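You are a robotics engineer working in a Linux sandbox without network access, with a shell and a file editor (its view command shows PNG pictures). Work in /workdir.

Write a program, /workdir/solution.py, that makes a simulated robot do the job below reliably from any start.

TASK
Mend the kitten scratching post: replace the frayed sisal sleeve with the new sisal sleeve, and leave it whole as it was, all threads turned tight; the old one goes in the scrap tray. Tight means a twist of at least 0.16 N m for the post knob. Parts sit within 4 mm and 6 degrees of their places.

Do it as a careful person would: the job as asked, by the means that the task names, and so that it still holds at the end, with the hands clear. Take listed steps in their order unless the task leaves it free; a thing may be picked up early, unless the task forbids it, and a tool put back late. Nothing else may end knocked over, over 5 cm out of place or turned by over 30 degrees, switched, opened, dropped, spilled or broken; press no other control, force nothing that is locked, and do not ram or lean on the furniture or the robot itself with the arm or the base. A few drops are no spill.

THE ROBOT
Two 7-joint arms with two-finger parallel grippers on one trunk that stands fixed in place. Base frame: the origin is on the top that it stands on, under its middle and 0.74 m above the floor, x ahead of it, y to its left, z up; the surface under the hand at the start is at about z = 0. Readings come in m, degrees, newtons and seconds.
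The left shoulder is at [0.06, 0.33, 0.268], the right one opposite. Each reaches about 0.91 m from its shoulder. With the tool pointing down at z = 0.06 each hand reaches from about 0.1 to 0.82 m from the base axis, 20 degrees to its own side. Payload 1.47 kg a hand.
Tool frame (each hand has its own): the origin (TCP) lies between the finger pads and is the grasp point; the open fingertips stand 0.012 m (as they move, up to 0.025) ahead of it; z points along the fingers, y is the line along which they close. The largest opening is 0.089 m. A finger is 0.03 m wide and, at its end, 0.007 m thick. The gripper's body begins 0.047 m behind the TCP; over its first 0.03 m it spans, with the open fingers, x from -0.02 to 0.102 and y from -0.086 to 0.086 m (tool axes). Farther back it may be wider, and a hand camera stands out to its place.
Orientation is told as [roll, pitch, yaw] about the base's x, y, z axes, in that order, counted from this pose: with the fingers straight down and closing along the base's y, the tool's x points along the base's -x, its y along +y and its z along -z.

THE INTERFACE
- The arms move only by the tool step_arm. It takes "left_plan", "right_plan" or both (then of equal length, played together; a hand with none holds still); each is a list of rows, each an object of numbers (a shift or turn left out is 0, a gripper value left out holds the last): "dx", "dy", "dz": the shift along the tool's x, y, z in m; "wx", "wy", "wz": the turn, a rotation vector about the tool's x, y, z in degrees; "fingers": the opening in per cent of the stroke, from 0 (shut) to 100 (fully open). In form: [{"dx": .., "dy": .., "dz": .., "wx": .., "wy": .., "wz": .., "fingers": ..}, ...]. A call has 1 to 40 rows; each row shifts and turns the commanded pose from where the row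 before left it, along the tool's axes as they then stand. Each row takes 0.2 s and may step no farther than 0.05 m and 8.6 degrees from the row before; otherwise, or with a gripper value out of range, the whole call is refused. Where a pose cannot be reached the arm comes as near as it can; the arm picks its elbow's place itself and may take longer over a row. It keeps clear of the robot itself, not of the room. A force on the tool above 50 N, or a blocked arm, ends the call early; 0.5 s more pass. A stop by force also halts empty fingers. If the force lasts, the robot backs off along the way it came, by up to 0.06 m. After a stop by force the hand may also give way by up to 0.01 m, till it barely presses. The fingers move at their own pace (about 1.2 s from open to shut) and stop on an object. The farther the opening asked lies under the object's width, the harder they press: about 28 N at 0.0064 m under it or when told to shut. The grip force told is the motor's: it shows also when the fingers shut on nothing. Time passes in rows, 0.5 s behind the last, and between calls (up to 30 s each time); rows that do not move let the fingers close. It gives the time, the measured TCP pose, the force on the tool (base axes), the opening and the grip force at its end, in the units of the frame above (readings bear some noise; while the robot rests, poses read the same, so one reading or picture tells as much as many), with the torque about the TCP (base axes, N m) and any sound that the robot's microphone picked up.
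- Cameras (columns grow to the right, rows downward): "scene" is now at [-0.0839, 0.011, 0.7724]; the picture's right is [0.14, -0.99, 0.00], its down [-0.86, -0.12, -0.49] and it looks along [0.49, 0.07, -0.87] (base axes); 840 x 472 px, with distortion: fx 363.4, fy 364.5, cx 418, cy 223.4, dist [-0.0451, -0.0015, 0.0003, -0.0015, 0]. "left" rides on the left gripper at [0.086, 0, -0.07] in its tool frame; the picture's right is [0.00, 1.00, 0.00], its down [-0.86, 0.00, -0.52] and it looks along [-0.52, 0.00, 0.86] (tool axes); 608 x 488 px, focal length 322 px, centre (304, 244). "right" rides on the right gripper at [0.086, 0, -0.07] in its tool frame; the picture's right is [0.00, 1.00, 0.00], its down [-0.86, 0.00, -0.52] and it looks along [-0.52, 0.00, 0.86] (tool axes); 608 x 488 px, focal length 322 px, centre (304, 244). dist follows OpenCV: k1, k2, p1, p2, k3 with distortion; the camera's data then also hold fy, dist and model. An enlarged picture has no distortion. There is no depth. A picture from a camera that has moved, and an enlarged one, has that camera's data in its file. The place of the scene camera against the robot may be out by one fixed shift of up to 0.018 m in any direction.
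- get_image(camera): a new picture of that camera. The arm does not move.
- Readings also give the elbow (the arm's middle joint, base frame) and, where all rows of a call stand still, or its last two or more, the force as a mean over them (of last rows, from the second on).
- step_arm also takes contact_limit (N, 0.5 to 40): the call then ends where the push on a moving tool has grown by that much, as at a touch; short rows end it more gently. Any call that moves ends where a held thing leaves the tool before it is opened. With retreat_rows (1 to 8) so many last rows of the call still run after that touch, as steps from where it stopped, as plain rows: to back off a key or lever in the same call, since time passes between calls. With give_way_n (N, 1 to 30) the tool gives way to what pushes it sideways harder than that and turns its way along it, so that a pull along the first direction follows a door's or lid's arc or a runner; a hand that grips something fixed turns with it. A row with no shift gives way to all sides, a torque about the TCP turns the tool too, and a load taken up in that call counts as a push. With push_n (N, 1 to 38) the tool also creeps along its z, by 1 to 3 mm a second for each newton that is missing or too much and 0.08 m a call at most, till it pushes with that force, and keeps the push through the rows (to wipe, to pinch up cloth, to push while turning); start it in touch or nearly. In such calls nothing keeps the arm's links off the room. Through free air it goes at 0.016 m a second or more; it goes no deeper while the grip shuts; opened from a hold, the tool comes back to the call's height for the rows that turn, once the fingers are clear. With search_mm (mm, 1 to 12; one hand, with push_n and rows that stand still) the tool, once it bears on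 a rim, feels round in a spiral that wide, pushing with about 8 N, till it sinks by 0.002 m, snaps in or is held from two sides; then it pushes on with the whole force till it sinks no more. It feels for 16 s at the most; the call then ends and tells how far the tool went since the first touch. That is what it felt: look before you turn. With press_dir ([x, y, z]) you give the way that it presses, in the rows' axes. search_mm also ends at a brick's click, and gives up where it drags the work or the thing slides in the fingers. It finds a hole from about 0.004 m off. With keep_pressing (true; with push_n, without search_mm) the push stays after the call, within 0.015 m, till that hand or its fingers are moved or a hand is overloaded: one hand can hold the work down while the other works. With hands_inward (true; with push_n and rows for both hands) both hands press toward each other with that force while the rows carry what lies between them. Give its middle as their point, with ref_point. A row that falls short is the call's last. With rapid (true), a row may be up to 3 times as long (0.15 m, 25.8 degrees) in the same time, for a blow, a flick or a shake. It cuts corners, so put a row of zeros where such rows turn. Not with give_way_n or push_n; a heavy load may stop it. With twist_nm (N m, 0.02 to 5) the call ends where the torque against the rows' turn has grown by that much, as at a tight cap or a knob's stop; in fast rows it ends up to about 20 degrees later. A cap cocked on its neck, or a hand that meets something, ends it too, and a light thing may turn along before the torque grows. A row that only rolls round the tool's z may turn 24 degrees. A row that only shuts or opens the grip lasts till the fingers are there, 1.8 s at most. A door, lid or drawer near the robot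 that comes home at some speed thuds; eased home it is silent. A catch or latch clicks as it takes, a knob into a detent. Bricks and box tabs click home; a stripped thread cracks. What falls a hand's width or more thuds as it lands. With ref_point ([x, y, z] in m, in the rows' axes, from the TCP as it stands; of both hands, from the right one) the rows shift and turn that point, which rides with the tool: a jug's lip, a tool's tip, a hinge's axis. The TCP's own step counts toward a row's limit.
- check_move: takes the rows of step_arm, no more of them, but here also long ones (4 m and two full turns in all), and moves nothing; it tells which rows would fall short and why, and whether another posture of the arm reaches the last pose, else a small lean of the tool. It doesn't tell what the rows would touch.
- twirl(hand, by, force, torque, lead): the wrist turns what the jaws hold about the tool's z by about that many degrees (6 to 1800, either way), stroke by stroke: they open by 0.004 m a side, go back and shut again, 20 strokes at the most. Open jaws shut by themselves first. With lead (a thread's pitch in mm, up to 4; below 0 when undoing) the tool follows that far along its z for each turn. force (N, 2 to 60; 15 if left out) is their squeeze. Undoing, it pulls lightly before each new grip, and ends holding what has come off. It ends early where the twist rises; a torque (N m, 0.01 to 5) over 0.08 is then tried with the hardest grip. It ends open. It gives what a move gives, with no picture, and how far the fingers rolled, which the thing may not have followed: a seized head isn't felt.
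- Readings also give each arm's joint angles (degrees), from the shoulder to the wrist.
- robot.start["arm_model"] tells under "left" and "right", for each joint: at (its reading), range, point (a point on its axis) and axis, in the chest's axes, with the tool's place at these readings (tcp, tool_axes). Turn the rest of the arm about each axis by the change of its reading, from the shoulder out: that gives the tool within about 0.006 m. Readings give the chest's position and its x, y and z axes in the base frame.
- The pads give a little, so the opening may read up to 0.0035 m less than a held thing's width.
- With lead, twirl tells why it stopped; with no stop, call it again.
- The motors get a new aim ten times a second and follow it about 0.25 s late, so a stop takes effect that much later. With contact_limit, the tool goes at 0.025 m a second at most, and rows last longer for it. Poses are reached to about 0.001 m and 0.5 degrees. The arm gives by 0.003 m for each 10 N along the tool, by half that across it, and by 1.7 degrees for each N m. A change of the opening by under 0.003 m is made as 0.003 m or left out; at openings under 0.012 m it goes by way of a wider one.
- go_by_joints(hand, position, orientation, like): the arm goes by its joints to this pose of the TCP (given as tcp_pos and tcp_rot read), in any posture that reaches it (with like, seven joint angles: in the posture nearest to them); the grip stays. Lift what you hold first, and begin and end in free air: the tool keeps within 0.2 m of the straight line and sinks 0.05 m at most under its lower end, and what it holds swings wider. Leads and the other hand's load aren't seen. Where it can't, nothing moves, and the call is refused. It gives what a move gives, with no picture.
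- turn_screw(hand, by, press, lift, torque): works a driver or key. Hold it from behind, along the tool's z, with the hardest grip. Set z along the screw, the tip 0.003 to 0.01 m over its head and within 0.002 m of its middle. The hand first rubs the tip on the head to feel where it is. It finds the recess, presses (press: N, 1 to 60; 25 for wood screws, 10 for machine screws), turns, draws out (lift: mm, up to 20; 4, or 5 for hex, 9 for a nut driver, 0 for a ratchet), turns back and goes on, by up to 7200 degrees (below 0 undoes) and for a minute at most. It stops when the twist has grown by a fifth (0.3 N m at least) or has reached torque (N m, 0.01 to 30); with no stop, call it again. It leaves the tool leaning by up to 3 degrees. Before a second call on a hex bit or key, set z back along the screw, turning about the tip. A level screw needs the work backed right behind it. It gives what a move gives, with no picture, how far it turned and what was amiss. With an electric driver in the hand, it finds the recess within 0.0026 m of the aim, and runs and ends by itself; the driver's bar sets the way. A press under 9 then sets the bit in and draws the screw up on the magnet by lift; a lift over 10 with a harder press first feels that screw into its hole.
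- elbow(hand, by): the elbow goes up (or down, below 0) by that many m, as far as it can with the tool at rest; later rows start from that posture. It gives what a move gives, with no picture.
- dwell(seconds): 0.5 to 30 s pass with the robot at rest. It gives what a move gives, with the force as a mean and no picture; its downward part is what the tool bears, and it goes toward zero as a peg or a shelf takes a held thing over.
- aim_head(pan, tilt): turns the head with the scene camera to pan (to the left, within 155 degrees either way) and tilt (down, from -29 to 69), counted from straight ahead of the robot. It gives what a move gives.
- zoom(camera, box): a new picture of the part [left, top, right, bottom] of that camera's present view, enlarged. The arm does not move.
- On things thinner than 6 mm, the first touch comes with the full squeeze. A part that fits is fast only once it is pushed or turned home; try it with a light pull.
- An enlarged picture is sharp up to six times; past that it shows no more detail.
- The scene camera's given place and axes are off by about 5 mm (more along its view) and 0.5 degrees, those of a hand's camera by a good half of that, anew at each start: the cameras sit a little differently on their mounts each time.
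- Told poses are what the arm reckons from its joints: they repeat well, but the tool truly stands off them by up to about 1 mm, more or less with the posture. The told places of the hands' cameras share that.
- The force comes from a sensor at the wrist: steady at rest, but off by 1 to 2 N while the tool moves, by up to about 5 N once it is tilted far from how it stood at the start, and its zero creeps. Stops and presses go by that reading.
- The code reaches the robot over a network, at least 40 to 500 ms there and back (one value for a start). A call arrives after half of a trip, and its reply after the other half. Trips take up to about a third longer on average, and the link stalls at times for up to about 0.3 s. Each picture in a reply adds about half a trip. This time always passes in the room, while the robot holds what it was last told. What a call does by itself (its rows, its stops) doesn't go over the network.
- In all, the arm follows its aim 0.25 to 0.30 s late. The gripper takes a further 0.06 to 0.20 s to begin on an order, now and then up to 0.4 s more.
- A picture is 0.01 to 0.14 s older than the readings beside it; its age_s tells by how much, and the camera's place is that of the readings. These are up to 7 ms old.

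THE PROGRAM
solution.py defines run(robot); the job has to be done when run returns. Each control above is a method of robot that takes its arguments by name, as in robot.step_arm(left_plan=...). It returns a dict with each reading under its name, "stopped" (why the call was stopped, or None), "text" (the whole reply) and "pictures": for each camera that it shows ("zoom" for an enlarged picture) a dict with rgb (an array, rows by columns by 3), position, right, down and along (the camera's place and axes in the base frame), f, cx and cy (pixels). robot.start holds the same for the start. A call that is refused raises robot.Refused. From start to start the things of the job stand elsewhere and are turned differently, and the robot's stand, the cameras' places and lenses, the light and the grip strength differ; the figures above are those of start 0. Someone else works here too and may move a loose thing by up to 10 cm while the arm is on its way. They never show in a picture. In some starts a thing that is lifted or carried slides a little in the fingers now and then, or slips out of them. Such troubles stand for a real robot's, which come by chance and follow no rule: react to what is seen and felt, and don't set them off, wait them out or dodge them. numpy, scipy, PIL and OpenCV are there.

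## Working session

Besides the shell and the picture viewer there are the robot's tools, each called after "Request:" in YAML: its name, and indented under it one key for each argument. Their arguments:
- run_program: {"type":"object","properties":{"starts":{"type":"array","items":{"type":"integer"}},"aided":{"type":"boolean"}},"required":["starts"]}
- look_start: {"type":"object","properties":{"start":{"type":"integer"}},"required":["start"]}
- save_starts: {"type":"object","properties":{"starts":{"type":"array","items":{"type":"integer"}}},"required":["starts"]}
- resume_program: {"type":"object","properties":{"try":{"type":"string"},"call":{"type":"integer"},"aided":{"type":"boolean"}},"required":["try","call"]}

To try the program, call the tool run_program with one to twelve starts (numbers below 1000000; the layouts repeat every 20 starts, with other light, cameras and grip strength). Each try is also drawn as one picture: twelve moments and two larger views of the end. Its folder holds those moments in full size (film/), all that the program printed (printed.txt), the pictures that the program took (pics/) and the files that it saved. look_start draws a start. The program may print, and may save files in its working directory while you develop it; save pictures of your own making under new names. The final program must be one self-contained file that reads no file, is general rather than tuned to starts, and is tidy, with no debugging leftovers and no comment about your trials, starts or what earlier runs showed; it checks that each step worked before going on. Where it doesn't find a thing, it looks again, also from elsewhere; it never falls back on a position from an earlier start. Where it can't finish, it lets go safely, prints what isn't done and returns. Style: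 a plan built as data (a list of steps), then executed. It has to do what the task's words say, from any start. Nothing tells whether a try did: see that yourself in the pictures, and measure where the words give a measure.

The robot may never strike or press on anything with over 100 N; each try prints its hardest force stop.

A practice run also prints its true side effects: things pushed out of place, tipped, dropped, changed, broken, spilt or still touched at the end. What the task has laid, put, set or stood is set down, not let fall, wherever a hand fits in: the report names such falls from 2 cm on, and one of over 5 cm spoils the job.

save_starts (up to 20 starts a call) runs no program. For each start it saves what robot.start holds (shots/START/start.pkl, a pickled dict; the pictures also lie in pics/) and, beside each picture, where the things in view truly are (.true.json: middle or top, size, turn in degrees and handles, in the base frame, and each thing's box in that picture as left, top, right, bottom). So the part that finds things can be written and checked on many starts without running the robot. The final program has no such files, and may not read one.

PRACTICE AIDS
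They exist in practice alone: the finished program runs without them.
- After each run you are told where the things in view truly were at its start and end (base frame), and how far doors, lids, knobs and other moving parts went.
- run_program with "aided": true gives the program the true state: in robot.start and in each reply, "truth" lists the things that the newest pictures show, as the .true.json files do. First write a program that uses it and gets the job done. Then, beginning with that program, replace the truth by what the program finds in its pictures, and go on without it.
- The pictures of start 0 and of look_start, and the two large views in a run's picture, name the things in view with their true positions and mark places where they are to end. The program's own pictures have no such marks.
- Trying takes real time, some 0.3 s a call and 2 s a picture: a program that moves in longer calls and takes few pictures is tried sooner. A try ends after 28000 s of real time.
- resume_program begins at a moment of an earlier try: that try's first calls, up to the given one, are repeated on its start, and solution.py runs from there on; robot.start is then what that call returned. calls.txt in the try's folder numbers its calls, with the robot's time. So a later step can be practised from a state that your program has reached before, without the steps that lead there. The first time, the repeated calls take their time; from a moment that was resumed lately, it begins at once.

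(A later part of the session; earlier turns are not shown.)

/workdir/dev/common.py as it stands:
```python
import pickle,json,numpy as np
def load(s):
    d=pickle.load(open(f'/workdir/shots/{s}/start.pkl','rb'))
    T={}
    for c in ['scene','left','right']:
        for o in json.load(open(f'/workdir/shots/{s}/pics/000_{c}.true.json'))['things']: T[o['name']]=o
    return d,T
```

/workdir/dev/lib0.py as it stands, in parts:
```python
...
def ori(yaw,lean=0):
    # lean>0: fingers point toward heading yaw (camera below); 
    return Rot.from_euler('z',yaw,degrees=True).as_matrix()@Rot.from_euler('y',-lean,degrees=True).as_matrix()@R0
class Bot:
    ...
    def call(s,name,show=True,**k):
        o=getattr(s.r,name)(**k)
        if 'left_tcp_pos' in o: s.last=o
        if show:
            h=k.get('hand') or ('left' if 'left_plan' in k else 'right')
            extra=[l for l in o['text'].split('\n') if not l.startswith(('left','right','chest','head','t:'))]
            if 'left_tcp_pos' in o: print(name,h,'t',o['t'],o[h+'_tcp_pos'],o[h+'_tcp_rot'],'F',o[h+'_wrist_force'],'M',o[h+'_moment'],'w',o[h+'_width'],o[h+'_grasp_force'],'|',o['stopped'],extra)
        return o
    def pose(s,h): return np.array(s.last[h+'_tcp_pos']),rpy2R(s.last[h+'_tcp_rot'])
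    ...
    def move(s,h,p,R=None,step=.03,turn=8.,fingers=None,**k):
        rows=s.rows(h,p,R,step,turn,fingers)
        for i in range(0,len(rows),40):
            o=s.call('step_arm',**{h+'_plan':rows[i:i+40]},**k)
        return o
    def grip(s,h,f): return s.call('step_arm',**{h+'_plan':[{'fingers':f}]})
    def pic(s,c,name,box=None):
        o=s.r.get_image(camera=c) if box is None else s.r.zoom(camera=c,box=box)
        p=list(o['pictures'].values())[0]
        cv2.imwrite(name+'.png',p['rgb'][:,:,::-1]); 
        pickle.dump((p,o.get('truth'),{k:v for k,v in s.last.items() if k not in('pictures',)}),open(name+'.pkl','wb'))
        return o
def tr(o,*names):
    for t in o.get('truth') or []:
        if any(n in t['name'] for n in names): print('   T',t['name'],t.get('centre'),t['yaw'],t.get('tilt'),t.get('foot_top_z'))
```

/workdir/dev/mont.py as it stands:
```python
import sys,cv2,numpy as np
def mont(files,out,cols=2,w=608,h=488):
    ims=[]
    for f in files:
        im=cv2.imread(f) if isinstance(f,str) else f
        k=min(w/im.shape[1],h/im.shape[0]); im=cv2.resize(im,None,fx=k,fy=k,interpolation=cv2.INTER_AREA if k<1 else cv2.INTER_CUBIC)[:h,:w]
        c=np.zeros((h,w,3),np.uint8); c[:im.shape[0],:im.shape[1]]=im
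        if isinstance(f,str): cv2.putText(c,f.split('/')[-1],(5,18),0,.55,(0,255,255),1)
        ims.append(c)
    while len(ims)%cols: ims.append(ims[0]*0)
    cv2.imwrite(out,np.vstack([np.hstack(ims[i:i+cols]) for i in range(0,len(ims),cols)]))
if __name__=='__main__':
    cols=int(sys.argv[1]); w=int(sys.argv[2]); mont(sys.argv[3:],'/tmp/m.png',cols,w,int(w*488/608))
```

View /tmp/m.png

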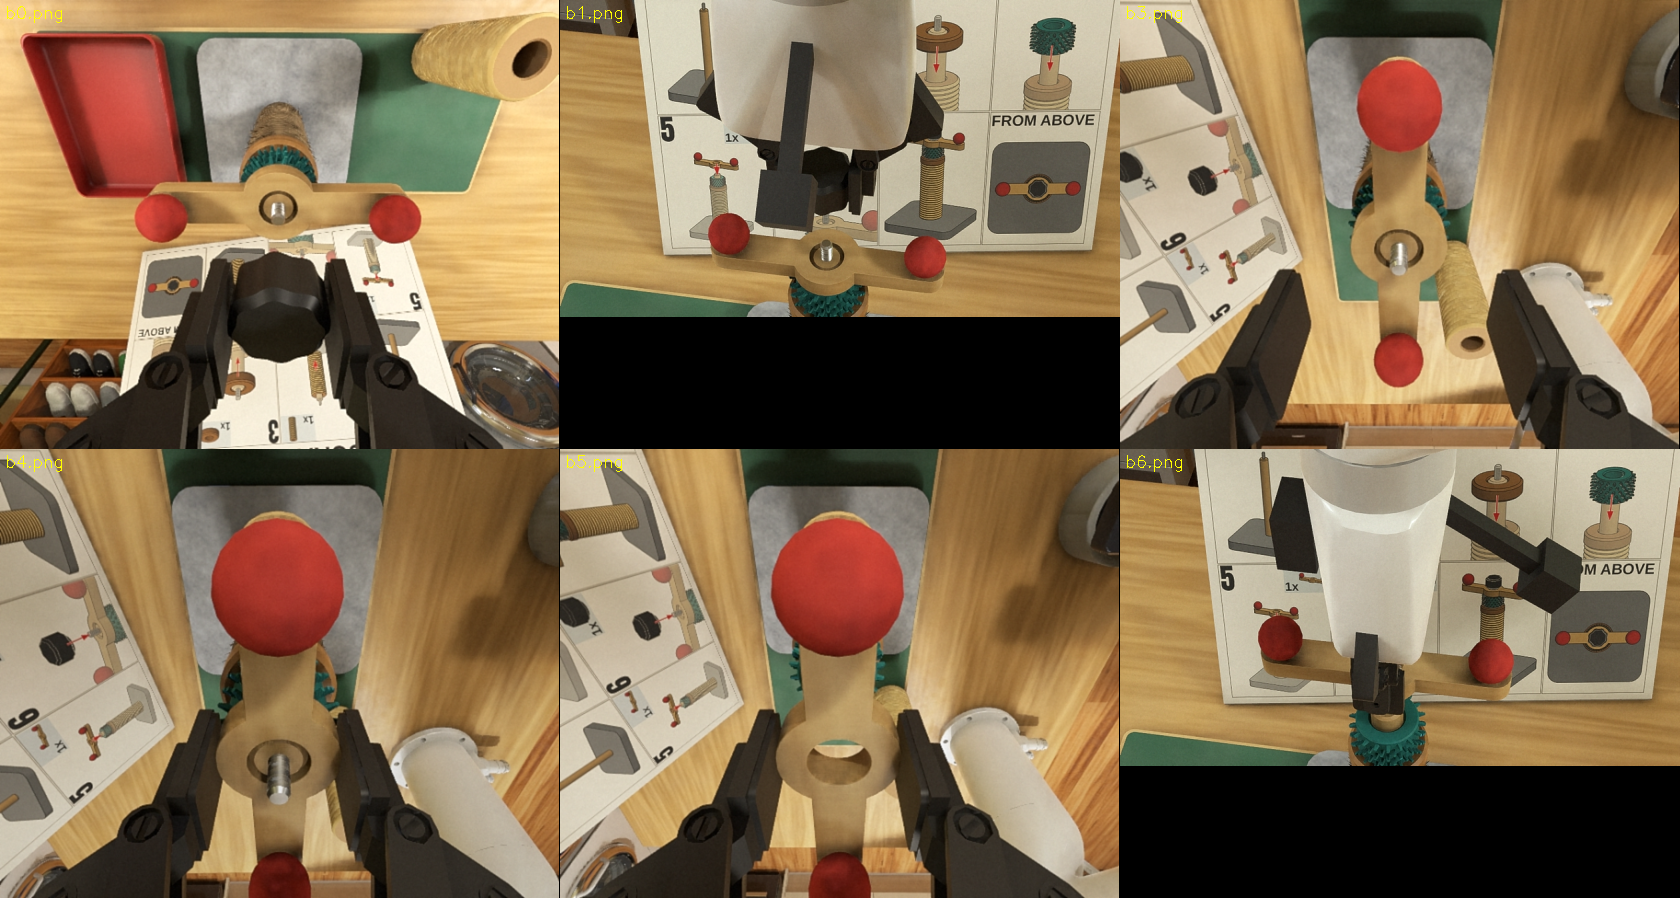

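View /workdir/runs/003_start0/film.png

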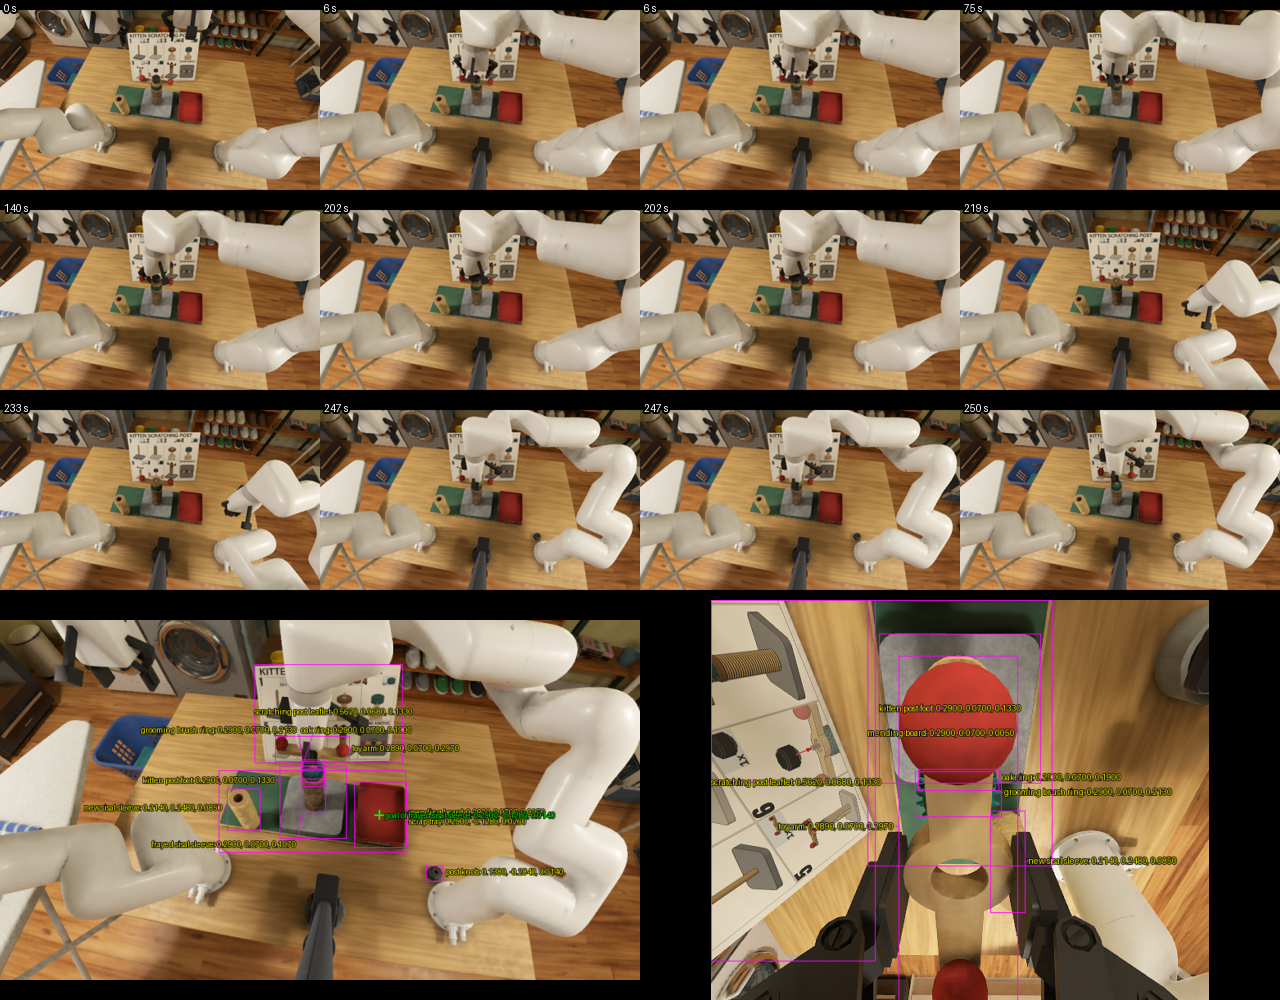

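```bash
cd /workdir
tail -3 runs/003_start0/calls.txt; cat dev/lib0.py > solution.py; cat >> solution.py <<'E'
def run(robot):
    b=Bot(robot)
    P=np.array([.29,.07,0]); H='right'
    def park(S,z,name,yaw=90):
        S=np.array([*S,0])
        b.move(H,S+[0,0,.32],ori(yaw)); b.move(H,S+[0,0,z+.015])
        print(b.last[H+'_joint angles'])
        b.move(H,S+[0,0,z-.01],step=.002,contact_limit=3)
        b.grip(H,85); b.pic(H,name+'_0'); b.move(H,S+[0,0,.07]); tr(b.pic(H,name+'_1'),name)
        b.move(H,S+[0,0,.33]); b.move(H,P+[0,0,.33],ori(90))
    b.move(H,P+[0,0,.32])
    park([.45,-.36],.023,'toy')
    b.move(H,P+[0,0,.27],ori(90)); b.pic(H,'c0')
    b.move(H,P+[0,0,.226],ori(90)); b.grip(H,0); b.pic(H,'c1')
    b.move(H,P+[0,0,.32],ori(90),step=.008); tr(b.pic(H,'c2'),'brush')
    park([.36,-.30],.028,'brush')
    b.move(H,P+[0,0,.24],ori(90)); b.pic(H,'c3')
    b.move(H,P+[0,0,.19],ori(90),step=.002,contact_limit=3); b.pic(H,'c4')
    p,R=b.pose(H); b.move(H,P+[0,0,max(p[2]+.003,.206)],ori(90)); b.grip(H,0); b.pic(H,'c5')
    z=b.pose(H)[0][2]
    b.move(H,P+[0,0,.32],ori(90),step=.008); tr(b.pic(H,'c6'),'oak')
    park([.36,-.40],z-.182,'oak')
    S=np.array([.42,-.24,0])
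    b.move(H,S+[0,0,.33],ori(60))
    b.move(H,[.13,0,.33],ori(90))
    for f in (100,75,60,42,20):
        b.move(H,[.15,0,.035],ori(0),fingers=f)
        b.move(H,[.15,0,.005],step=.001,contact_limit=3)
    b.move(H,[.15,0,.33]); b.move(H,P+[0,0,.33],ori(90),fingers=70)
    b.move(H,P+[0,0,.25],ori(90));b.pic(H,'c7')
    b.move(H,P+[.03,0,.25],step=.001,contact_limit=12); tr(b.pic(H,'c8'),'foot')
    b.move(H,P+[0,0,.25],step=.003); tr(b.pic(H,'c9'),'foot')
    b.move(H,P+[0,0,.36])
E
```

```text
36 249.5 s step_arm
37 249.6 s get_image
38 249.8 s zoom
```

Request:
resume_program:
  try: "003_start0"
  call: 38
  aided: true

```text
start 0: the program ran to its end; ended at 428 s after 75 calls; force stops 0; side effects: claw knob on the floor; claw foot was pushed out of place; picture: runs/004_start0/film.png
truly, at the start (base frame, m): new sisal sleeve middle [0.214, 0.248, 0.085], turned -9.0 degrees; oak ring middle [0.29, 0.07, 0.19], turned -90.0 degrees; grooming brush ring middle [0.29, 0.07, 0.213], turned -90.0 degrees; toy arm middle [0.29, 0.07, 0.248], turned -90.0 degrees; post knob middle [0.29, 0.07, 0.257], turned -90.0 degrees; frayed sisal sleeve middle [0.29, 0.07, 0.107], turned -90.0 degrees; scrap tray inside top [0.29, -0.128, 0.014], turned -90.0 degrees; kitten post foot middle [0.29, 0.07, 0.133], turned -90.0 degrees
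truly, at the end (base frame, m): 
ght t 396.9 [0.1497, 0.0002, 0.0344] [0.0, -0.2, -0.3] F [0.2, 0.3, -0.1] M [-0.05, 0.03, 0.0] w 0.0529 0.1 | None []
step_arm right t 400.4 [0.1495, -0.0001, 0.0226] [0.0, -0.2, -0.3] F [0.4, 0.4, -0.1] M [-0.06, 0.07, 0.0] w 0.0529 0.1 | stopped in row 14 (right hand): the force on the tool changed by as much as was asked; the commanded pose now lies on the row's line, as far along as the tool got ["stopped in row 14 (right hand): the force on the tool changed by as much as was asked; the commanded pose now lies on the row's line, as far along as the tool got"]
step_arm right t 401.9 [0.1505, -0.0, 0.0348] [-0.1, 0.4, 0.2] F [0.2, 0.2, -0.3] M [-0.04, 0.04, 0.0] w 0.0367 0.1 | None []
step_arm right t 405.0 [0.1501, -0.0002, 0.0247] [0.0, 0.3, 0.2] F [0.1, 0.0, 0.5] M [-0.03, 0.03, 0.0] w 0.0367 0.0 | stopped in row 12 (right hand): the force on the tool changed by as much as was asked; the commanded pose now lies on the row's line, as far along as the tool got ["stopped in row 12 (right hand): the force on the tool changed by as much as was asked; the commanded pose now lies on the row's line, as far along as the tool got"]
step_arm right t 406.4 [0.1504, -0.0002, 0.0349] [0.0, -0.2, -0.3] F [-0.3, 0.3, -0.7] M [-0.04, -0.03, 0.0] w 0.018 0.0 | None []
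step_arm right t 409.3 [0.1504, -0.0002, 0.0252] [0.0, -0.2, -0.3] F [0.6, 0.3, -0.1] M [-0.04, 0.1, 0.0] w 0.018 0.0 | stopped in row 12 (right hand): the force on the tool changed by as much as was asked; the commanded pose now lies on the row's line, as far along as the tool got ["stopped in row 12 (right hand): the force on the tool changed by as much as was asked; the commanded pose now lies on the row's line, as far along as the tool got"]
step_arm right t 412.2 [0.1508, -0.0004, 0.3302] [0.1, -0.1, -0.3] F [0.3, 0.4, -0.4] M [-0.06, 0.05, 0.0] w 0.018 0.1 | None []
step_arm right t 415.3 [0.2896, 0.071, 0.3303] [0.1, 0.1, 90.0] F [0.2, 0.2, -0.1] M [-0.02, 0.04, -0.01] w 0.0624 0.0 | None []
step_arm right t 416.7 [0.2907, 0.0698, 0.2495] [0.1, 0.1, 90.0] F [0.3, 0.3, -0.2] M [-0.05, 0.05, 0.0] w 0.0624 0.0 | None []
step_arm right t 423.6 [0.3206, 0.0698, 0.2495] [0.1, 0.1, 90.0] F [-0.1, 0.2, -0.1] M [-0.03, -0.01, 0.0] w 0.0624 0.1 | None []
step_arm right t 426.7 [0.2892, 0.0695, 0.2497] [0.1, 0.1, 90.0] F [0.4, 0.1, -0.4] M [-0.02, 0.08, -0.01] w 0.0624 0.0 | None []
step_arm right t 428.3 [0.2895, 0.0702, 0.3605] [0.1, 0.0, 90.0] F [0.0, 0.1, -0.5] M [0.0, 0.02, -0.01] w 0.0624 0.2 | None []
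```

```bash
cd /workdir/runs/004_start0; sed 's/step_arm right//; s/ M \[[^]]*\]//; s/(right hand).*asked;.*got"/touch/; s/| None \[\]//' printed.txt | cut -c1-170 | head -60;  python3 /workdir/dev/mont.py 4 420 toy_1.png c0.png c2.png brush_1.png c3.png c4.png c6.png oak_1.png c7.png film/09* film/10* film/11*
```

```text
 t 250.8 [0.2897, 0.0707, 0.3203] [-0.1, -0.1, 90.2] F [-0.5, 0.5, -0.9] w 0.0461 27.2 
 t 254.0 [0.3997, -0.2249, 0.3197] [-0.1, 0.0, 90.1] F [0.5, 1.0, -0.7] w 0.0461 27.2 
 t 254.8 [0.3996, -0.2249, 0.3186] [-0.1, 0.1, 90.0] F [0.3, 0.5, -0.5] w 0.0461 27.7 
[157.7, -104.3, -23.5, 113.9, -71.1, 155.9, -175.6]
 t 263.5 [0.3996, -0.2248, 0.3186] [-0.1, 0.1, 90.1] F [0.4, 0.6, -0.4] w 0.0461 27.7 
 t 272.2 [0.3996, -0.2248, 0.3186] [-0.1, 0.1, 90.0] F [0.4, 0.4, -0.4] w 0.0461 27.6 
 t 280.8 [0.3996, -0.2248, 0.3186] [-0.1, 0.1, 90.1] F [0.4, 0.6, -0.4] w 0.0461 27.4 
 t 289.5 [0.3996, -0.2248, 0.3186] [-0.1, 0.1, 90.1] F [0.4, 0.5, -0.4] w 0.0461 27.8 
 t 292.0 [0.3996, -0.2248, 0.3186] [-0.1, 0.1, 90.0] F [0.4, 0.6, -0.3] w 0.0461 27.3 
 t 293.4 [0.3996, -0.2259, 0.3183] [-0.1, 0.1, 90.0] F [0.2, 0.6, 0.0] w 0.076 0.0 | None ['heard: thud']
 t 294.5 [0.3996, -0.2259, 0.3183] [-0.1, 0.1, 90.0] F [0.3, 0.4, 0.0] w 0.076 0.1 
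   T toy arm [0.448, -0.249, 0.02] -82.0 0 [0.0, 0.04]
 t 295.6 [0.3996, -0.2259, 0.3183] [-0.1, 0.1, 90.1] F [0.3, 0.6, -0.1] w 0.076 0.1 
 t 298.6 [0.2909, 0.0712, 0.3303] [-0.2, 0.1, 90.1] F [0.3, -0.1, 0.3] w 0.076 0.0 
 t 299.9 [0.2896, 0.0694, 0.2703] [0.3, -0.3, 90.0] F [0.4, 0.1, -0.5] w 0.076 0.1 
 t 301.1 [0.2901, 0.0701, 0.2261] [0.2, 0.2, 90.0] F [0.4, 0.1, 0.0] w 0.076 0.1 
 t 303.1 [0.29, 0.07, 0.2258] [-0.1, 0.1, 90.0] F [0.1, 0.2, 0.0] w 0.0512 26.6 
 t 306.4 [0.2897, 0.0699, 0.3195] [-0.1, 0.1, 90.0] F [0.3, 0.3, -0.7] w 0.0512 27.3 
   T grooming brush ring [0.29, 0.07, 0.307] -90.0 0 [0.292, 0.322]
 t 309.9 [0.3588, -0.3016, 0.319] [0.2, -0.1, 89.9] F [0.3, 0.3, -0.3] w 0.0512 27.1 
 t 310.9 [0.3589, -0.3003, 0.2747] [0.2, 0.1, 89.9] F [0.2, 0.3, 0.0] w 0.0512 27.0 
[144.3, -114.1, -22.3, 127.3, -61.3, 156.8, -175.4]
 t 319.6 [0.359, -0.3003, 0.275] [0.2, 0.0, 89.9] F [0.1, 0.2, -0.1] w 0.0512 26.8 
 t 328.3 [0.359, -0.3003, 0.275] [0.2, 0.0, 89.9] F [0.2, 0.2, -0.1] w 0.0512 27.1 
 t 337.0 [0.359, -0.3003, 0.275] [0.2, 0.0, 89.9] F [0.2, 0.3, -0.3] w 0.0512 27.4 
 t 339.4 [0.359, -0.3003, 0.275] [0.2, 0.0, 89.9] F [0.3, 0.2, -0.2] w 0.0512 27.5 
 t 340.7 [0.359, -0.3003, 0.275] [0.2, 0.0, 89.9] F [0.4, 0.3, 0.2] w 0.0757 0.0 | None ['heard: thud, thud']
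 t 341.8 [0.359, -0.3003, 0.275] [0.2, 0.0, 89.9] F [0.4, 0.3, 0.2] w 0.0757 0.1 
 t 343.1 [0.3599, -0.3002, 0.3303] [0.2, 0.0, 89.9] F [0.3, 0.2, -0.3] w 0.0757 0.1 
 t 346.5 [0.2912, 0.0712, 0.3316] [-0.2, 0.0, 89.9] F [0.3, 0.4, 0.1] w 0.0757 0.1 
 t 348.1 [0.2892, 0.0698, 0.2398] [-0.2, -0.1, 89.9] F [0.2, 0.4, 0.0] w 0.0757 0.1 
 t 352.5 [0.289, 0.0702, 0.2099] [0.3, 0.0, 89.9] F [0.1, 0.1, 0.3] w 0.0757 0.0 | stopped in row 18 touch]
 t 353.5 [0.2903, 0.0694, 0.2129] [0.3, 0.0, 89.9] F [0.0, 0.3, -0.1] w 0.0757 0.0 
 t 355.5 [0.2905, 0.0696, 0.213] [-0.1, -0.1, 89.9] F [0.5, 0.4, 0.3] w 0.0553 27.3 
 t 357.5 [0.2902, 0.0691, 0.2583] [0.0, -0.2, 90.1] F [0.1, -0.2, 0.4] w 0.0224 3.8 | stopped in row 7 (right hand): the held thing left the tool; the commanded pose is n
 t 360.6 [0.3399, -0.2676, 0.3035] [-0.2, -0.7, 90.1] F [0.1, 0.0, -0.3] w 0.0 22.6 | stopped in row 12 (right hand): the held thing left the tool; the commanded pose is 
 t 361.6 [0.3428, -0.2903, 0.2599] [-0.2, -0.7, 90.1] F [0.1, 0.5, 0.1] w 0.0 22.9 
[139.9, -115.8, -25.9, 132.7, -60.3, 152.3, -175.5]
 t 362.9 [0.3417, -0.2913, 0.2586] [-0.1, -0.6, 90.1] F [0.4, 0.2, 0.0] w 0.0 23.0 
 t 364.2 [0.3416, -0.2913, 0.2572] [0.3, 0.0, 89.6] F [0.2, 0.1, -0.3] w 0.0 22.9 
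 t 365.4 [0.3408, -0.2926, 0.255] [0.3, 0.0, 89.6] F [0.7, 0.3, -0.4] w 0.0 23.0 
 t 366.7 [0.34, -0.2935, 0.2539] [0.2, 0.5, 89.1] F [0.6, 0.1, -0.1] w 0.0 22.4 
 t 368.6 [0.34, -0.2935, 0.2538] [0.2, 0.5, 89.1] F [0.6, 0.1, -0.1] w 0.0751 0.0 
 t 369.7 [0.3399, -0.2936, 0.253] [0.2, 0.5, 89.1] F [0.3, 0.5, -0.1] w 0.0751 0.1 
 t 370.9 [0.3458, -0.3236, 0.2747] [0.2, 0.4, 89.1] F [0.1, 0.4, -0.5] w 0.0751 0.0 
 t 374.6 [0.2894, 0.0704, 0.329] [0.3, 0.3, 90.0] F [0.6, 0.3, -0.1] w 0.0751 0.1 
 t 377.6 [0.4203, -0.241, 0.3294] [0.2, -0.4, 60.0] F [0.5, 0.6, -0.2] w 0.0751 0.0 
 t 380.9 [0.1298, 0.0004, 0.328] [-0.3, 0.3, 89.9] F [0.0, -0.1, -0.5] w 0.0751 0.0 
 t 384.1 [0.1499, -0.0007, 0.0353] [-0.1, 0.3, 0.1] F [0.4, 0.5, -0.3] w 0.0887 0.0 
 t 389.8 [0.1491, -0.0, 0.0123] [0.0, 0.3, 0.2] F [0.3, 0.0, 0.0] w 0.0887 0.1 | stopped in row 26 touch]
 t 391.2 [0.1494, -0.0004, 0.0349] [0.1, -0.2, 0.2] F [0.4, 0.3, -0.4] w 0.0668 0.0 
 t 395.5 [0.1503, 0.0001, 0.0197] [0.0, -0.1, 0.2] F [0.9, 0.5, 0.5] w 0.0668 0.4 | stopped in row 18 touch]
 t 396.9 [0.1497, 0.0002, 0.0344] [0.0, -0.2, -0.3] F [0.2, 0.3, -0.1] w 0.0529 0.1 
 t 400.4 [0.1495, -0.0001, 0.0226] [0.0, -0.2, -0.3] F [0.4, 0.4, -0.1] w 0.0529 0.1 | stopped in row 14 touch]
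 t 401.9 [0.1505, -0.0, 0.0348] [-0.1, 0.4, 0.2] F [0.2, 0.2, -0.3] w 0.0367 0.1 
 t 405.0 [0.1501, -0.0002, 0.0247] [0.0, 0.3, 0.2] F [0.1, 0.0, 0.5] w 0.0367 0.0 | stopped in row 12 touch]
 t 406.4 [0.1504, -0.0002, 0.0349] [0.0, -0.2, -0.3] F [-0.3, 0.3, -0.7] w 0.018 0.0 
 t 409.3 [0.1504, -0.0002, 0.0252] [0.0, -0.2, -0.3] F [0.6, 0.3, -0.1] w 0.018 0.0 | stopped in row 12 touch]
 t 412.2 [0.1508, -0.0004, 0.3302] [0.1, -0.1, -0.3] F [0.3, 0.4, -0.4] w 0.018 0.1 
 t 415.3 [0.2896, 0.071, 0.3303] [0.1, 0.1, 90.0] F [0.2, 0.2, -0.1] w 0.0624 0.0 
```

View /tmp/m.png

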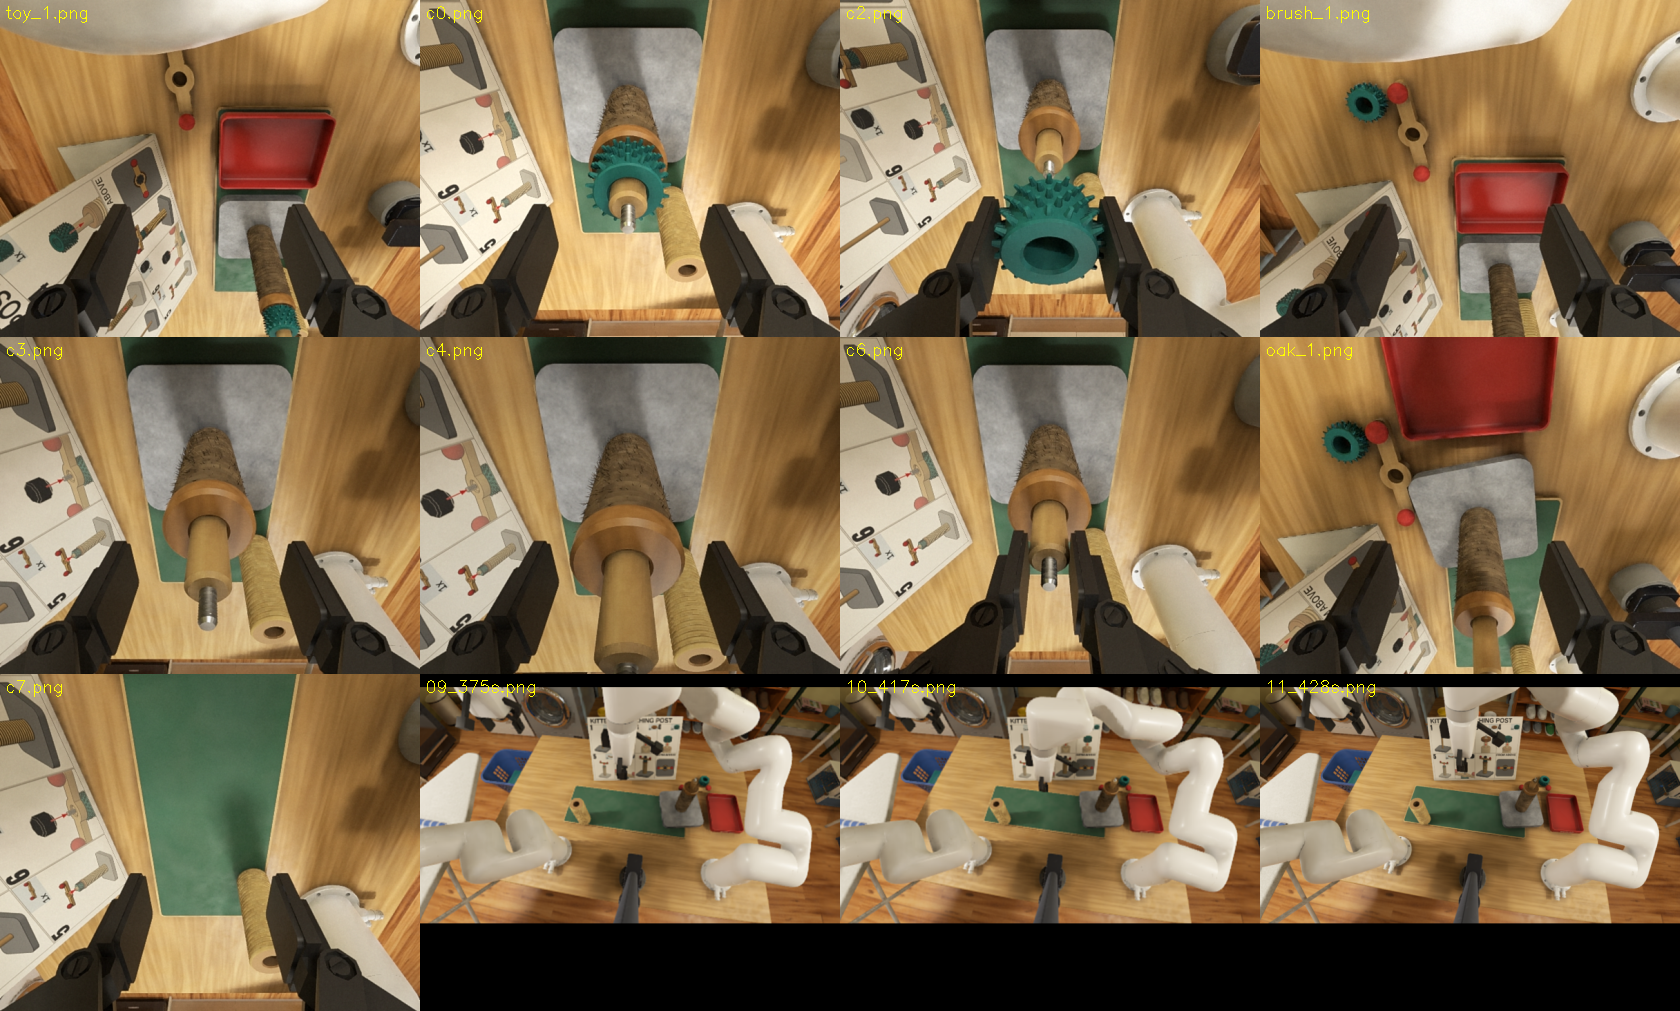

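```bash
cd /workdir
grep -n " 35[0-9]\.[0-9] s" runs/004_start0/calls.txt; python3 - <<'E'
import re
s=open('/workdir/dev/lib0.py').read()
s=s.replace("'|',o['stopped'],extra)","'|',(o['stopped'] or '')[:75],[e for e in extra if not e.startswith('stopped')])").replace("print(name,h,'t'","print(name[:5],h[0],'t'")
open('/workdir/dev/lib0.py','w').write(s)
E
cat dev/lib0.py > solution.py; cat >> solution.py <<'E'
def run(robot):
    b=Bot(robot)
    P=np.array([.29,.07,0]); H='right'
    for i in range(4):
        o=b.move(H,P+[0,0,.265],ori(90),step=.004); tr(b.pic(H,f'd{i}'),'oak','foot')
        if o['stopped']:
            b.grip(H,85); b.move(H,P+[0,0,.213],ori(90),step=.008); b.grip(H,0)
        else:
            b.call('dwell',seconds=3)
            b.move(H,P+[0,0,.21],ori(90),step=.004,contact_limit=3)
    b.move(H,P+[0,0,.32],ori(90),step=.008); tr(b.pic(H,f'd5'),'oak','foot')
    print(robot.check_move(right_plan=[{'dz':-.05},{'dx':.5},{'dz':.3}]))
    o=b.call('go_by_joints',hand=H,position=[.29,.07,.34],orientation=[0,0,-120],like=[60,-10,0,75,0,85,0]); print(o['right_joint angles'])
    tr(b.pic(H,f'd6'),'oak','foot')
    for p,y,l in [([.36,-.33,.33],-150,0),([.36,-.33,.05],-150,0),([.36,-.33,.33],-150,0),([.13,0,.33],-60,0),([.13,0,.05],-60,0),([.13,0,.35],-60,0),([.29,.07,.39],-30,0),([.29,.07,.39],-30,50)]:
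        o=b.move(H,p,ori(y,l)); print(o['right_joint angles'])
    tr(b.pic(H,f'd7'),'oak','foot'); b.pic('scene','d8'); b.pic('left','d9')
E
```

```text
74:74 352.5 s step_arm
75:75 352.6 s get_image
76:76 353.5 s step_arm
77:77 355.5 s step_arm
78:78 355.6 s get_image
79:79 357.5 s step_arm
80:80 357.6 s get_image
```

Request:
resume_program:
  try: "004_start0"
  call: 78
  aided: true

```text
start 0: the program ran to its end; ended at 427 s after 32 calls; force stops 0; side effects: none; picture: runs/005_start0/film.png
truly, at the start (base frame, m): new sisal sleeve middle [0.214, 0.248, 0.085], turned -9.0 degrees; oak ring middle [0.29, 0.07, 0.19], turned -90.0 degrees; grooming brush ring middle [0.29, 0.07, 0.213], turned -90.0 degrees; toy arm middle [0.29, 0.07, 0.248], turned -90.0 degrees; post knob middle [0.29, 0.07, 0.257], turned -90.0 degrees; frayed sisal sleeve middle [0.29, 0.07, 0.107], turned -90.0 degrees; scrap tray inside top [0.29, -0.128, 0.014], turned -90.0 degrees; kitten post foot middle [0.29, 0.07, 0.133], turned -90.0 degrees
truly, at the end (base frame, m): 
 [0.2895, 0.0703, 0.265] [0.0, 0.2, 89.9] F [0.6, 0.7, -0.8] M [-0.11, 0.09, -0.01] w 0.0553 27.1 |  []
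dwell r t 392.4 [0.2895, 0.0704, 0.265] [0.0, 0.2, 89.9] F [0.5, 0.7, -0.7] M [-0.12, 0.08, 0.0] w 0.0553 26.8 |  []
step_ r t 396.1 [0.2897, 0.0702, 0.2131] [-0.4, 0.1, 89.8] F [0.8, 0.0, 0.7] M [-0.03, 0.12, 0.0] w 0.0553 27.7 | stopped in row 14 (right hand): the force on the tool changed by as much as []
step_ r t 399.7 [0.29, 0.0698, 0.3197] [0.0, 0.1, 89.9] F [0.4, 0.2, -0.6] M [-0.03, 0.06, 0.0] w 0.0553 27.2 |  []
{'stopped': None, 'text': "right hand would fall short: row 2, 3 (row 2: the arm would meet the robot's body; short by 0.039 m and 0.0 degrees; another posture of the arm reaches the last pose)", 'right hand would fall short': "row 2, 3 (row 2: the arm would meet the robot's body; short by 0.039 m and 0.0 degrees; another posture of the arm reaches the last pose)", 'truth': [], 'pictures': {}}
go_by r t 402.8 [0.246, -0.0092, 0.4952] [0.1, -0.3, -28.6] F [-1.1, 1.9, -1.0] M [-0.19, -0.09, 0.03] w 0.0192 1.7 | stopped (right hand): the held thing left the tool; the commanded pose is n ['heard: thud']
[111.3, -16.7, -38.3, 84.3, -11.1, 108.5, -80.8]
step_ r t 406.8 [0.3617, -0.3319, 0.3296] [-0.4, 0.0, -150.0] F [0.2, 0.2, 0.0] M [-0.04, 0.04, 0.0] w 0.0 19.8 |  []
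[58.4, -48.9, -37.6, 129.3, -27.0, 92.6, 0.3]
step_ r t 409.5 [0.361, -0.3305, 0.0496] [0.2, 0.0, -149.9] F [0.2, 0.1, 0.0] M [-0.02, 0.03, 0.0] w 0.0 19.7 |  []
[68.0, -31.1, -76.8, 159.5, -51.1, 40.5, 6.4]
step_ r t 412.3 [0.3593, -0.3299, 0.3304] [0.3, 0.2, -149.8] F [0.2, 0.3, -0.3] M [-0.05, 0.04, 0.0] w 0.0 20.1 |  []
[58.6, -49.5, -36.8, 129.8, -27.5, 92.8, 1.0]
step_ r t 415.8 [0.1319, 0.0016, 0.3307] [0.1, 0.1, -60.4] F [0.1, 0.1, -0.7] M [-0.01, 0.04, 0.0] w 0.0 20.1 |  []
[101.7, -29.1, -18.3, 125.8, -8.9, 82.0, -32.8]
step_ r t 418.4 [0.1292, -0.0011, 0.0499] [-0.1, -0.1, -60.1] F [-0.2, 0.1, -0.1] M [-0.03, -0.01, 0.0] w 0.0 19.9 |  []
[101.2, -4.2, -23.7, 156.1, -3.5, 27.9, -39.3]
step_ r t 421.3 [0.1309, -0.0001, 0.3509] [0.0, 0.1, -60.1] F [0.0, 0.5, -0.2] M [-0.06, 0.02, 0.0] w 0.0 20.2 |  []
[102.0, -29.0, -18.0, 122.4, -8.5, 85.3, -33.1]
step_ r t 423.3 [0.2895, 0.0704, 0.3892] [-0.1, 0.1, -29.7] F [0.0, 0.4, -0.2] M [-0.05, 0.01, 0.0] w 0.0 20.3 |  []
[99.7, -2.5, -38.4, 92.6, -1.4, 89.4, -89.0]
step_ r t 426.2 [0.2903, 0.0694, 0.3892] [0.4, -49.9, -30.1] F [0.4, -0.5, -0.3] M [0.02, 0.04, 0.02] w 0.0 20.5 |  []
[107.5, 4.7, -25.4, 96.2, -44.0, 99.1, -67.6]
```

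```bash
cd /workdir/runs/005_start0; sed 's/ M \[[^]]*\]//' printed.txt | cut -c1-150 | head -19; grep "T " printed.txt | tail -4;  python3 /workdir/dev/mont.py 4 420 d0.png d1.png d5.png d8.png
```

```text
step_ r t 359.2 [0.2904, 0.0689, 0.2646] [0.0, -0.1, 90.4] F [0.4, 0.3, -0.6] w 0.0553 27.3 |  []
dwell r t 363.0 [0.2905, 0.0689, 0.2642] [0.0, -0.1, 90.4] F [0.4, 0.3, -0.7] w 0.0553 26.7 |  []
step_ r t 366.7 [0.2899, 0.0702, 0.213] [0.0, 0.0, 89.9] F [0.1, -0.2, 0.7] w 0.0553 27.4 | stopped in row 14 (right hand): the force on the tool chan
step_ r t 370.1 [0.2903, 0.0706, 0.2643] [0.1, 0.3, 89.9] F [0.3, -0.3, -1.1] w 0.0553 26.6 |  []
dwell r t 373.9 [0.2901, 0.0705, 0.2648] [0.1, 0.2, 89.9] F [0.2, 0.1, -0.6] w 0.0553 27.3 |  []
step_ r t 375.9 [0.2909, 0.0703, 0.2465] [0.1, 0.1, 89.9] F [0.5, -0.1, 0.0] w 0.0553 27.1 | stopped in row 7 (right hand): the force on the tool chan
step_ r t 377.6 [0.2894, 0.0702, 0.2649] [0.1, 0.2, 89.9] F [0.6, 0.0, -0.8] w 0.0553 27.2 |  []
dwell r t 381.4 [0.2894, 0.0701, 0.2649] [0.1, 0.1, 89.9] F [0.4, 0.2, -0.5] w 0.0553 26.9 |  []
step_ r t 385.1 [0.2896, 0.0698, 0.2129] [0.1, -0.3, 90.4] F [0.3, 0.7, 0.2] w 0.0553 27.4 | stopped in row 14 (right hand): the force on the tool cha
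step_ r t 388.6 [0.2895, 0.0703, 0.265] [0.0, 0.2, 89.9] F [0.6, 0.7, -0.8] w 0.0553 27.1 |  []
dwell r t 392.4 [0.2895, 0.0704, 0.265] [0.0, 0.2, 89.9] F [0.5, 0.7, -0.7] w 0.0553 26.8 |  []
step_ r t 396.1 [0.2897, 0.0702, 0.2131] [-0.4, 0.1, 89.8] F [0.8, 0.0, 0.7] w 0.0553 27.7 | stopped in row 14 (right hand): the force on the tool cha
step_ r t 399.7 [0.29, 0.0698, 0.3197] [0.0, 0.1, 89.9] F [0.4, 0.2, -0.6] w 0.0553 27.2 |  []
{'stopped': None, 'text': "right hand would fall short: row 2, 3 (row 2: the arm would meet the robot's body; short by 0.039 m and 0.0 degrees; anothe
go_by r t 402.8 [0.246, -0.0092, 0.4952] [0.1, -0.3, -28.6] F [-1.1, 1.9, -1.0] w 0.0192 1.7 | stopped (right hand): the held thing left the tool; the
[111.3, -16.7, -38.3, 84.3, -11.1, 108.5, -80.8]
step_ r t 406.8 [0.3617, -0.3319, 0.3296] [-0.4, 0.0, -150.0] F [0.2, 0.2, 0.0] w 0.0 19.8 |  []
[58.4, -48.9, -37.6, 129.3, -27.0, 92.6, 0.3]
step_ r t 409.5 [0.361, -0.3305, 0.0496] [0.2, 0.0, -149.9] F [0.2, 0.1, 0.0] w 0.0 19.7 |  []
```

View /tmp/m.png

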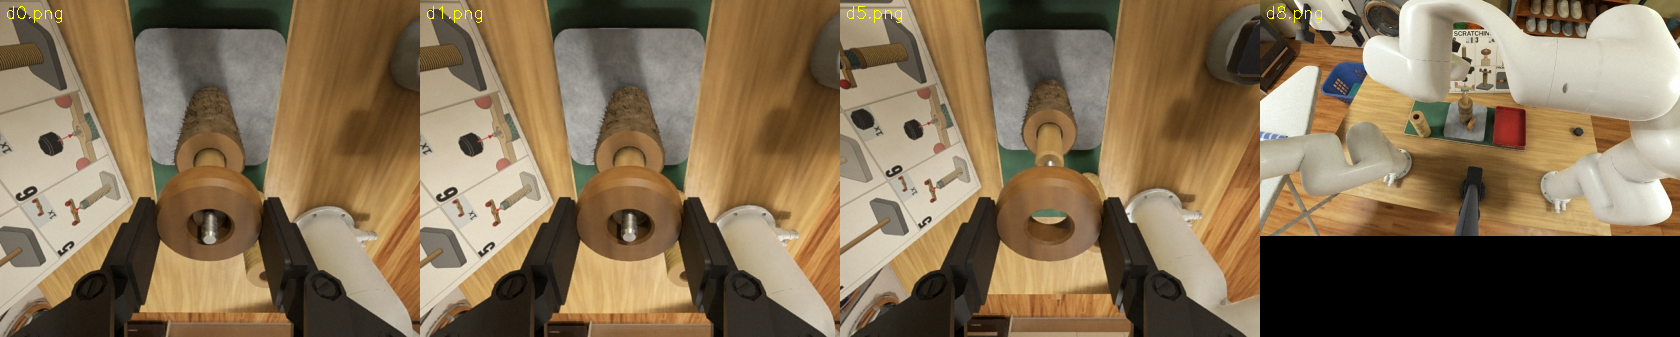

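```bash
cd /workdir/dev && cat > kin0.py <<'E'
from common import *
from lib0 import *
def rod(a,t):
    K=np.array([[0,-a[2],a[1]],[a[2],0,-a[0]],[-a[1],a[0],0]]); return np.eye(3)+np.sin(t)*K+(1-np.cos(t))*K@K
class Kin:
    def __init__(s,start,h):
        m=start['arm_model'][h]; c=np.array(start['chest position'])
        s.at=np.radians(m['at']); s.rng=np.radians(m['range']); s.pt=np.array(m['point'])+c; s.ax=np.array(m['axis']); s.ax/=np.linalg.norm(s.ax,axis=1)[:,None]
        s.tcp=np.array(m['tcp'])+c; s.R=np.array(m['tool_axes']).T
    def fk(s,q):
        R=np.eye(3);t=np.zeros(3);P=[];A=[]
        for i in range(7):
            P.append(R@s.pt[i]+t);A.append(R@s.ax[i])
            R=R@rod(s.ax[i],q[i]-s.at[i]); t=P[-1]-R@s.pt[i]
        return np.array(P),np.array(A),R@s.tcp+t,R@s.R
    def ik(s,q,p,R,it=4):
        for _ in range(it):
            P,A,x,Rx=s.fk(q); J=np.vstack([np.cross(A,x-P).T,A.T])
            e=np.r_[p-x,Rot.from_matrix(R@Rx.T).as_rotvec()]
            q=q+J.T@np.linalg.solve(J@J.T+1e-5*np.eye(6),e)
        return q
if __name__=='__main__':
    d,T=load(0); k=Kin(d,'right')
    q=np.radians([111.3, -16.7, -38.3, 84.3, -11.1, 108.5, -80.8])
    for p,y,l in [([.36,-.33,.33],-150,0),([.36,-.33,.05],-150,0),([.36,-.33,.33],-150,0),([.13,0,.33],-60,0),([.13,0,.05],-60,0),([.13,0,.35],-60,0),([.29,.07,.39],-30,0),([.29,.07,.39],-30,50)]:
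        _,_,x,R=k.fk(q); Rb=ori(y,l); rv=Rot.from_matrix(R.T@Rb).as_rotvec()
        for t in np.linspace(0,1,15)[1:]: q=k.ik(q,x+(np.array(p)-x)*t,R@Rot.from_rotvec(rv*t).as_matrix())
        print(np.degrees(q).round(1))
E
python3 kin0.py; grep '^\[' ../runs/005_start0/printed.txt
```

```text
[ 59.7 -49.8 -37.6 129.5 -27.8  93.3   1.6]
[ 68.2 -32.5 -77.2 159.4 -52.1  41.6   7.1]
[ 59.3 -49.6 -37.4 129.5 -27.6  93.1   1.3]
[102.5 -29.5 -18.6 126.1  -9.1  82.2 -32.6]
[105.1  -4.2 -27.8 156.   -4.3  27.8 -38.9]
[103.6 -29.2 -19.  122.5  -9.2  85.4 -32.4]
[105.   -2.8 -43.4  92.6  -1.9  89.5 -88.3]
[114.6   5.5 -33.1  95.8 -43.3  99.  -68.3]
[111.3, -16.7, -38.3, 84.3, -11.1, 108.5, -80.8]
[58.4, -48.9, -37.6, 129.3, -27.0, 92.6, 0.3]
[68.0, -31.1, -76.8, 159.5, -51.1, 40.5, 6.4]
[58.6, -49.5, -36.8, 129.8, -27.5, 92.8, 1.0]
[101.7, -29.1, -18.3, 125.8, -8.9, 82.0, -32.8]
[101.2, -4.2, -23.7, 156.1, -3.5, 27.9, -39.3]
[102.0, -29.0, -18.0, 122.4, -8.5, 85.3, -33.1]
[99.7, -2.5, -38.4, 92.6, -1.4, 89.4, -89.0]
[107.5, 4.7, -25.4, 96.2, -44.0, 99.1, -67.6]
```

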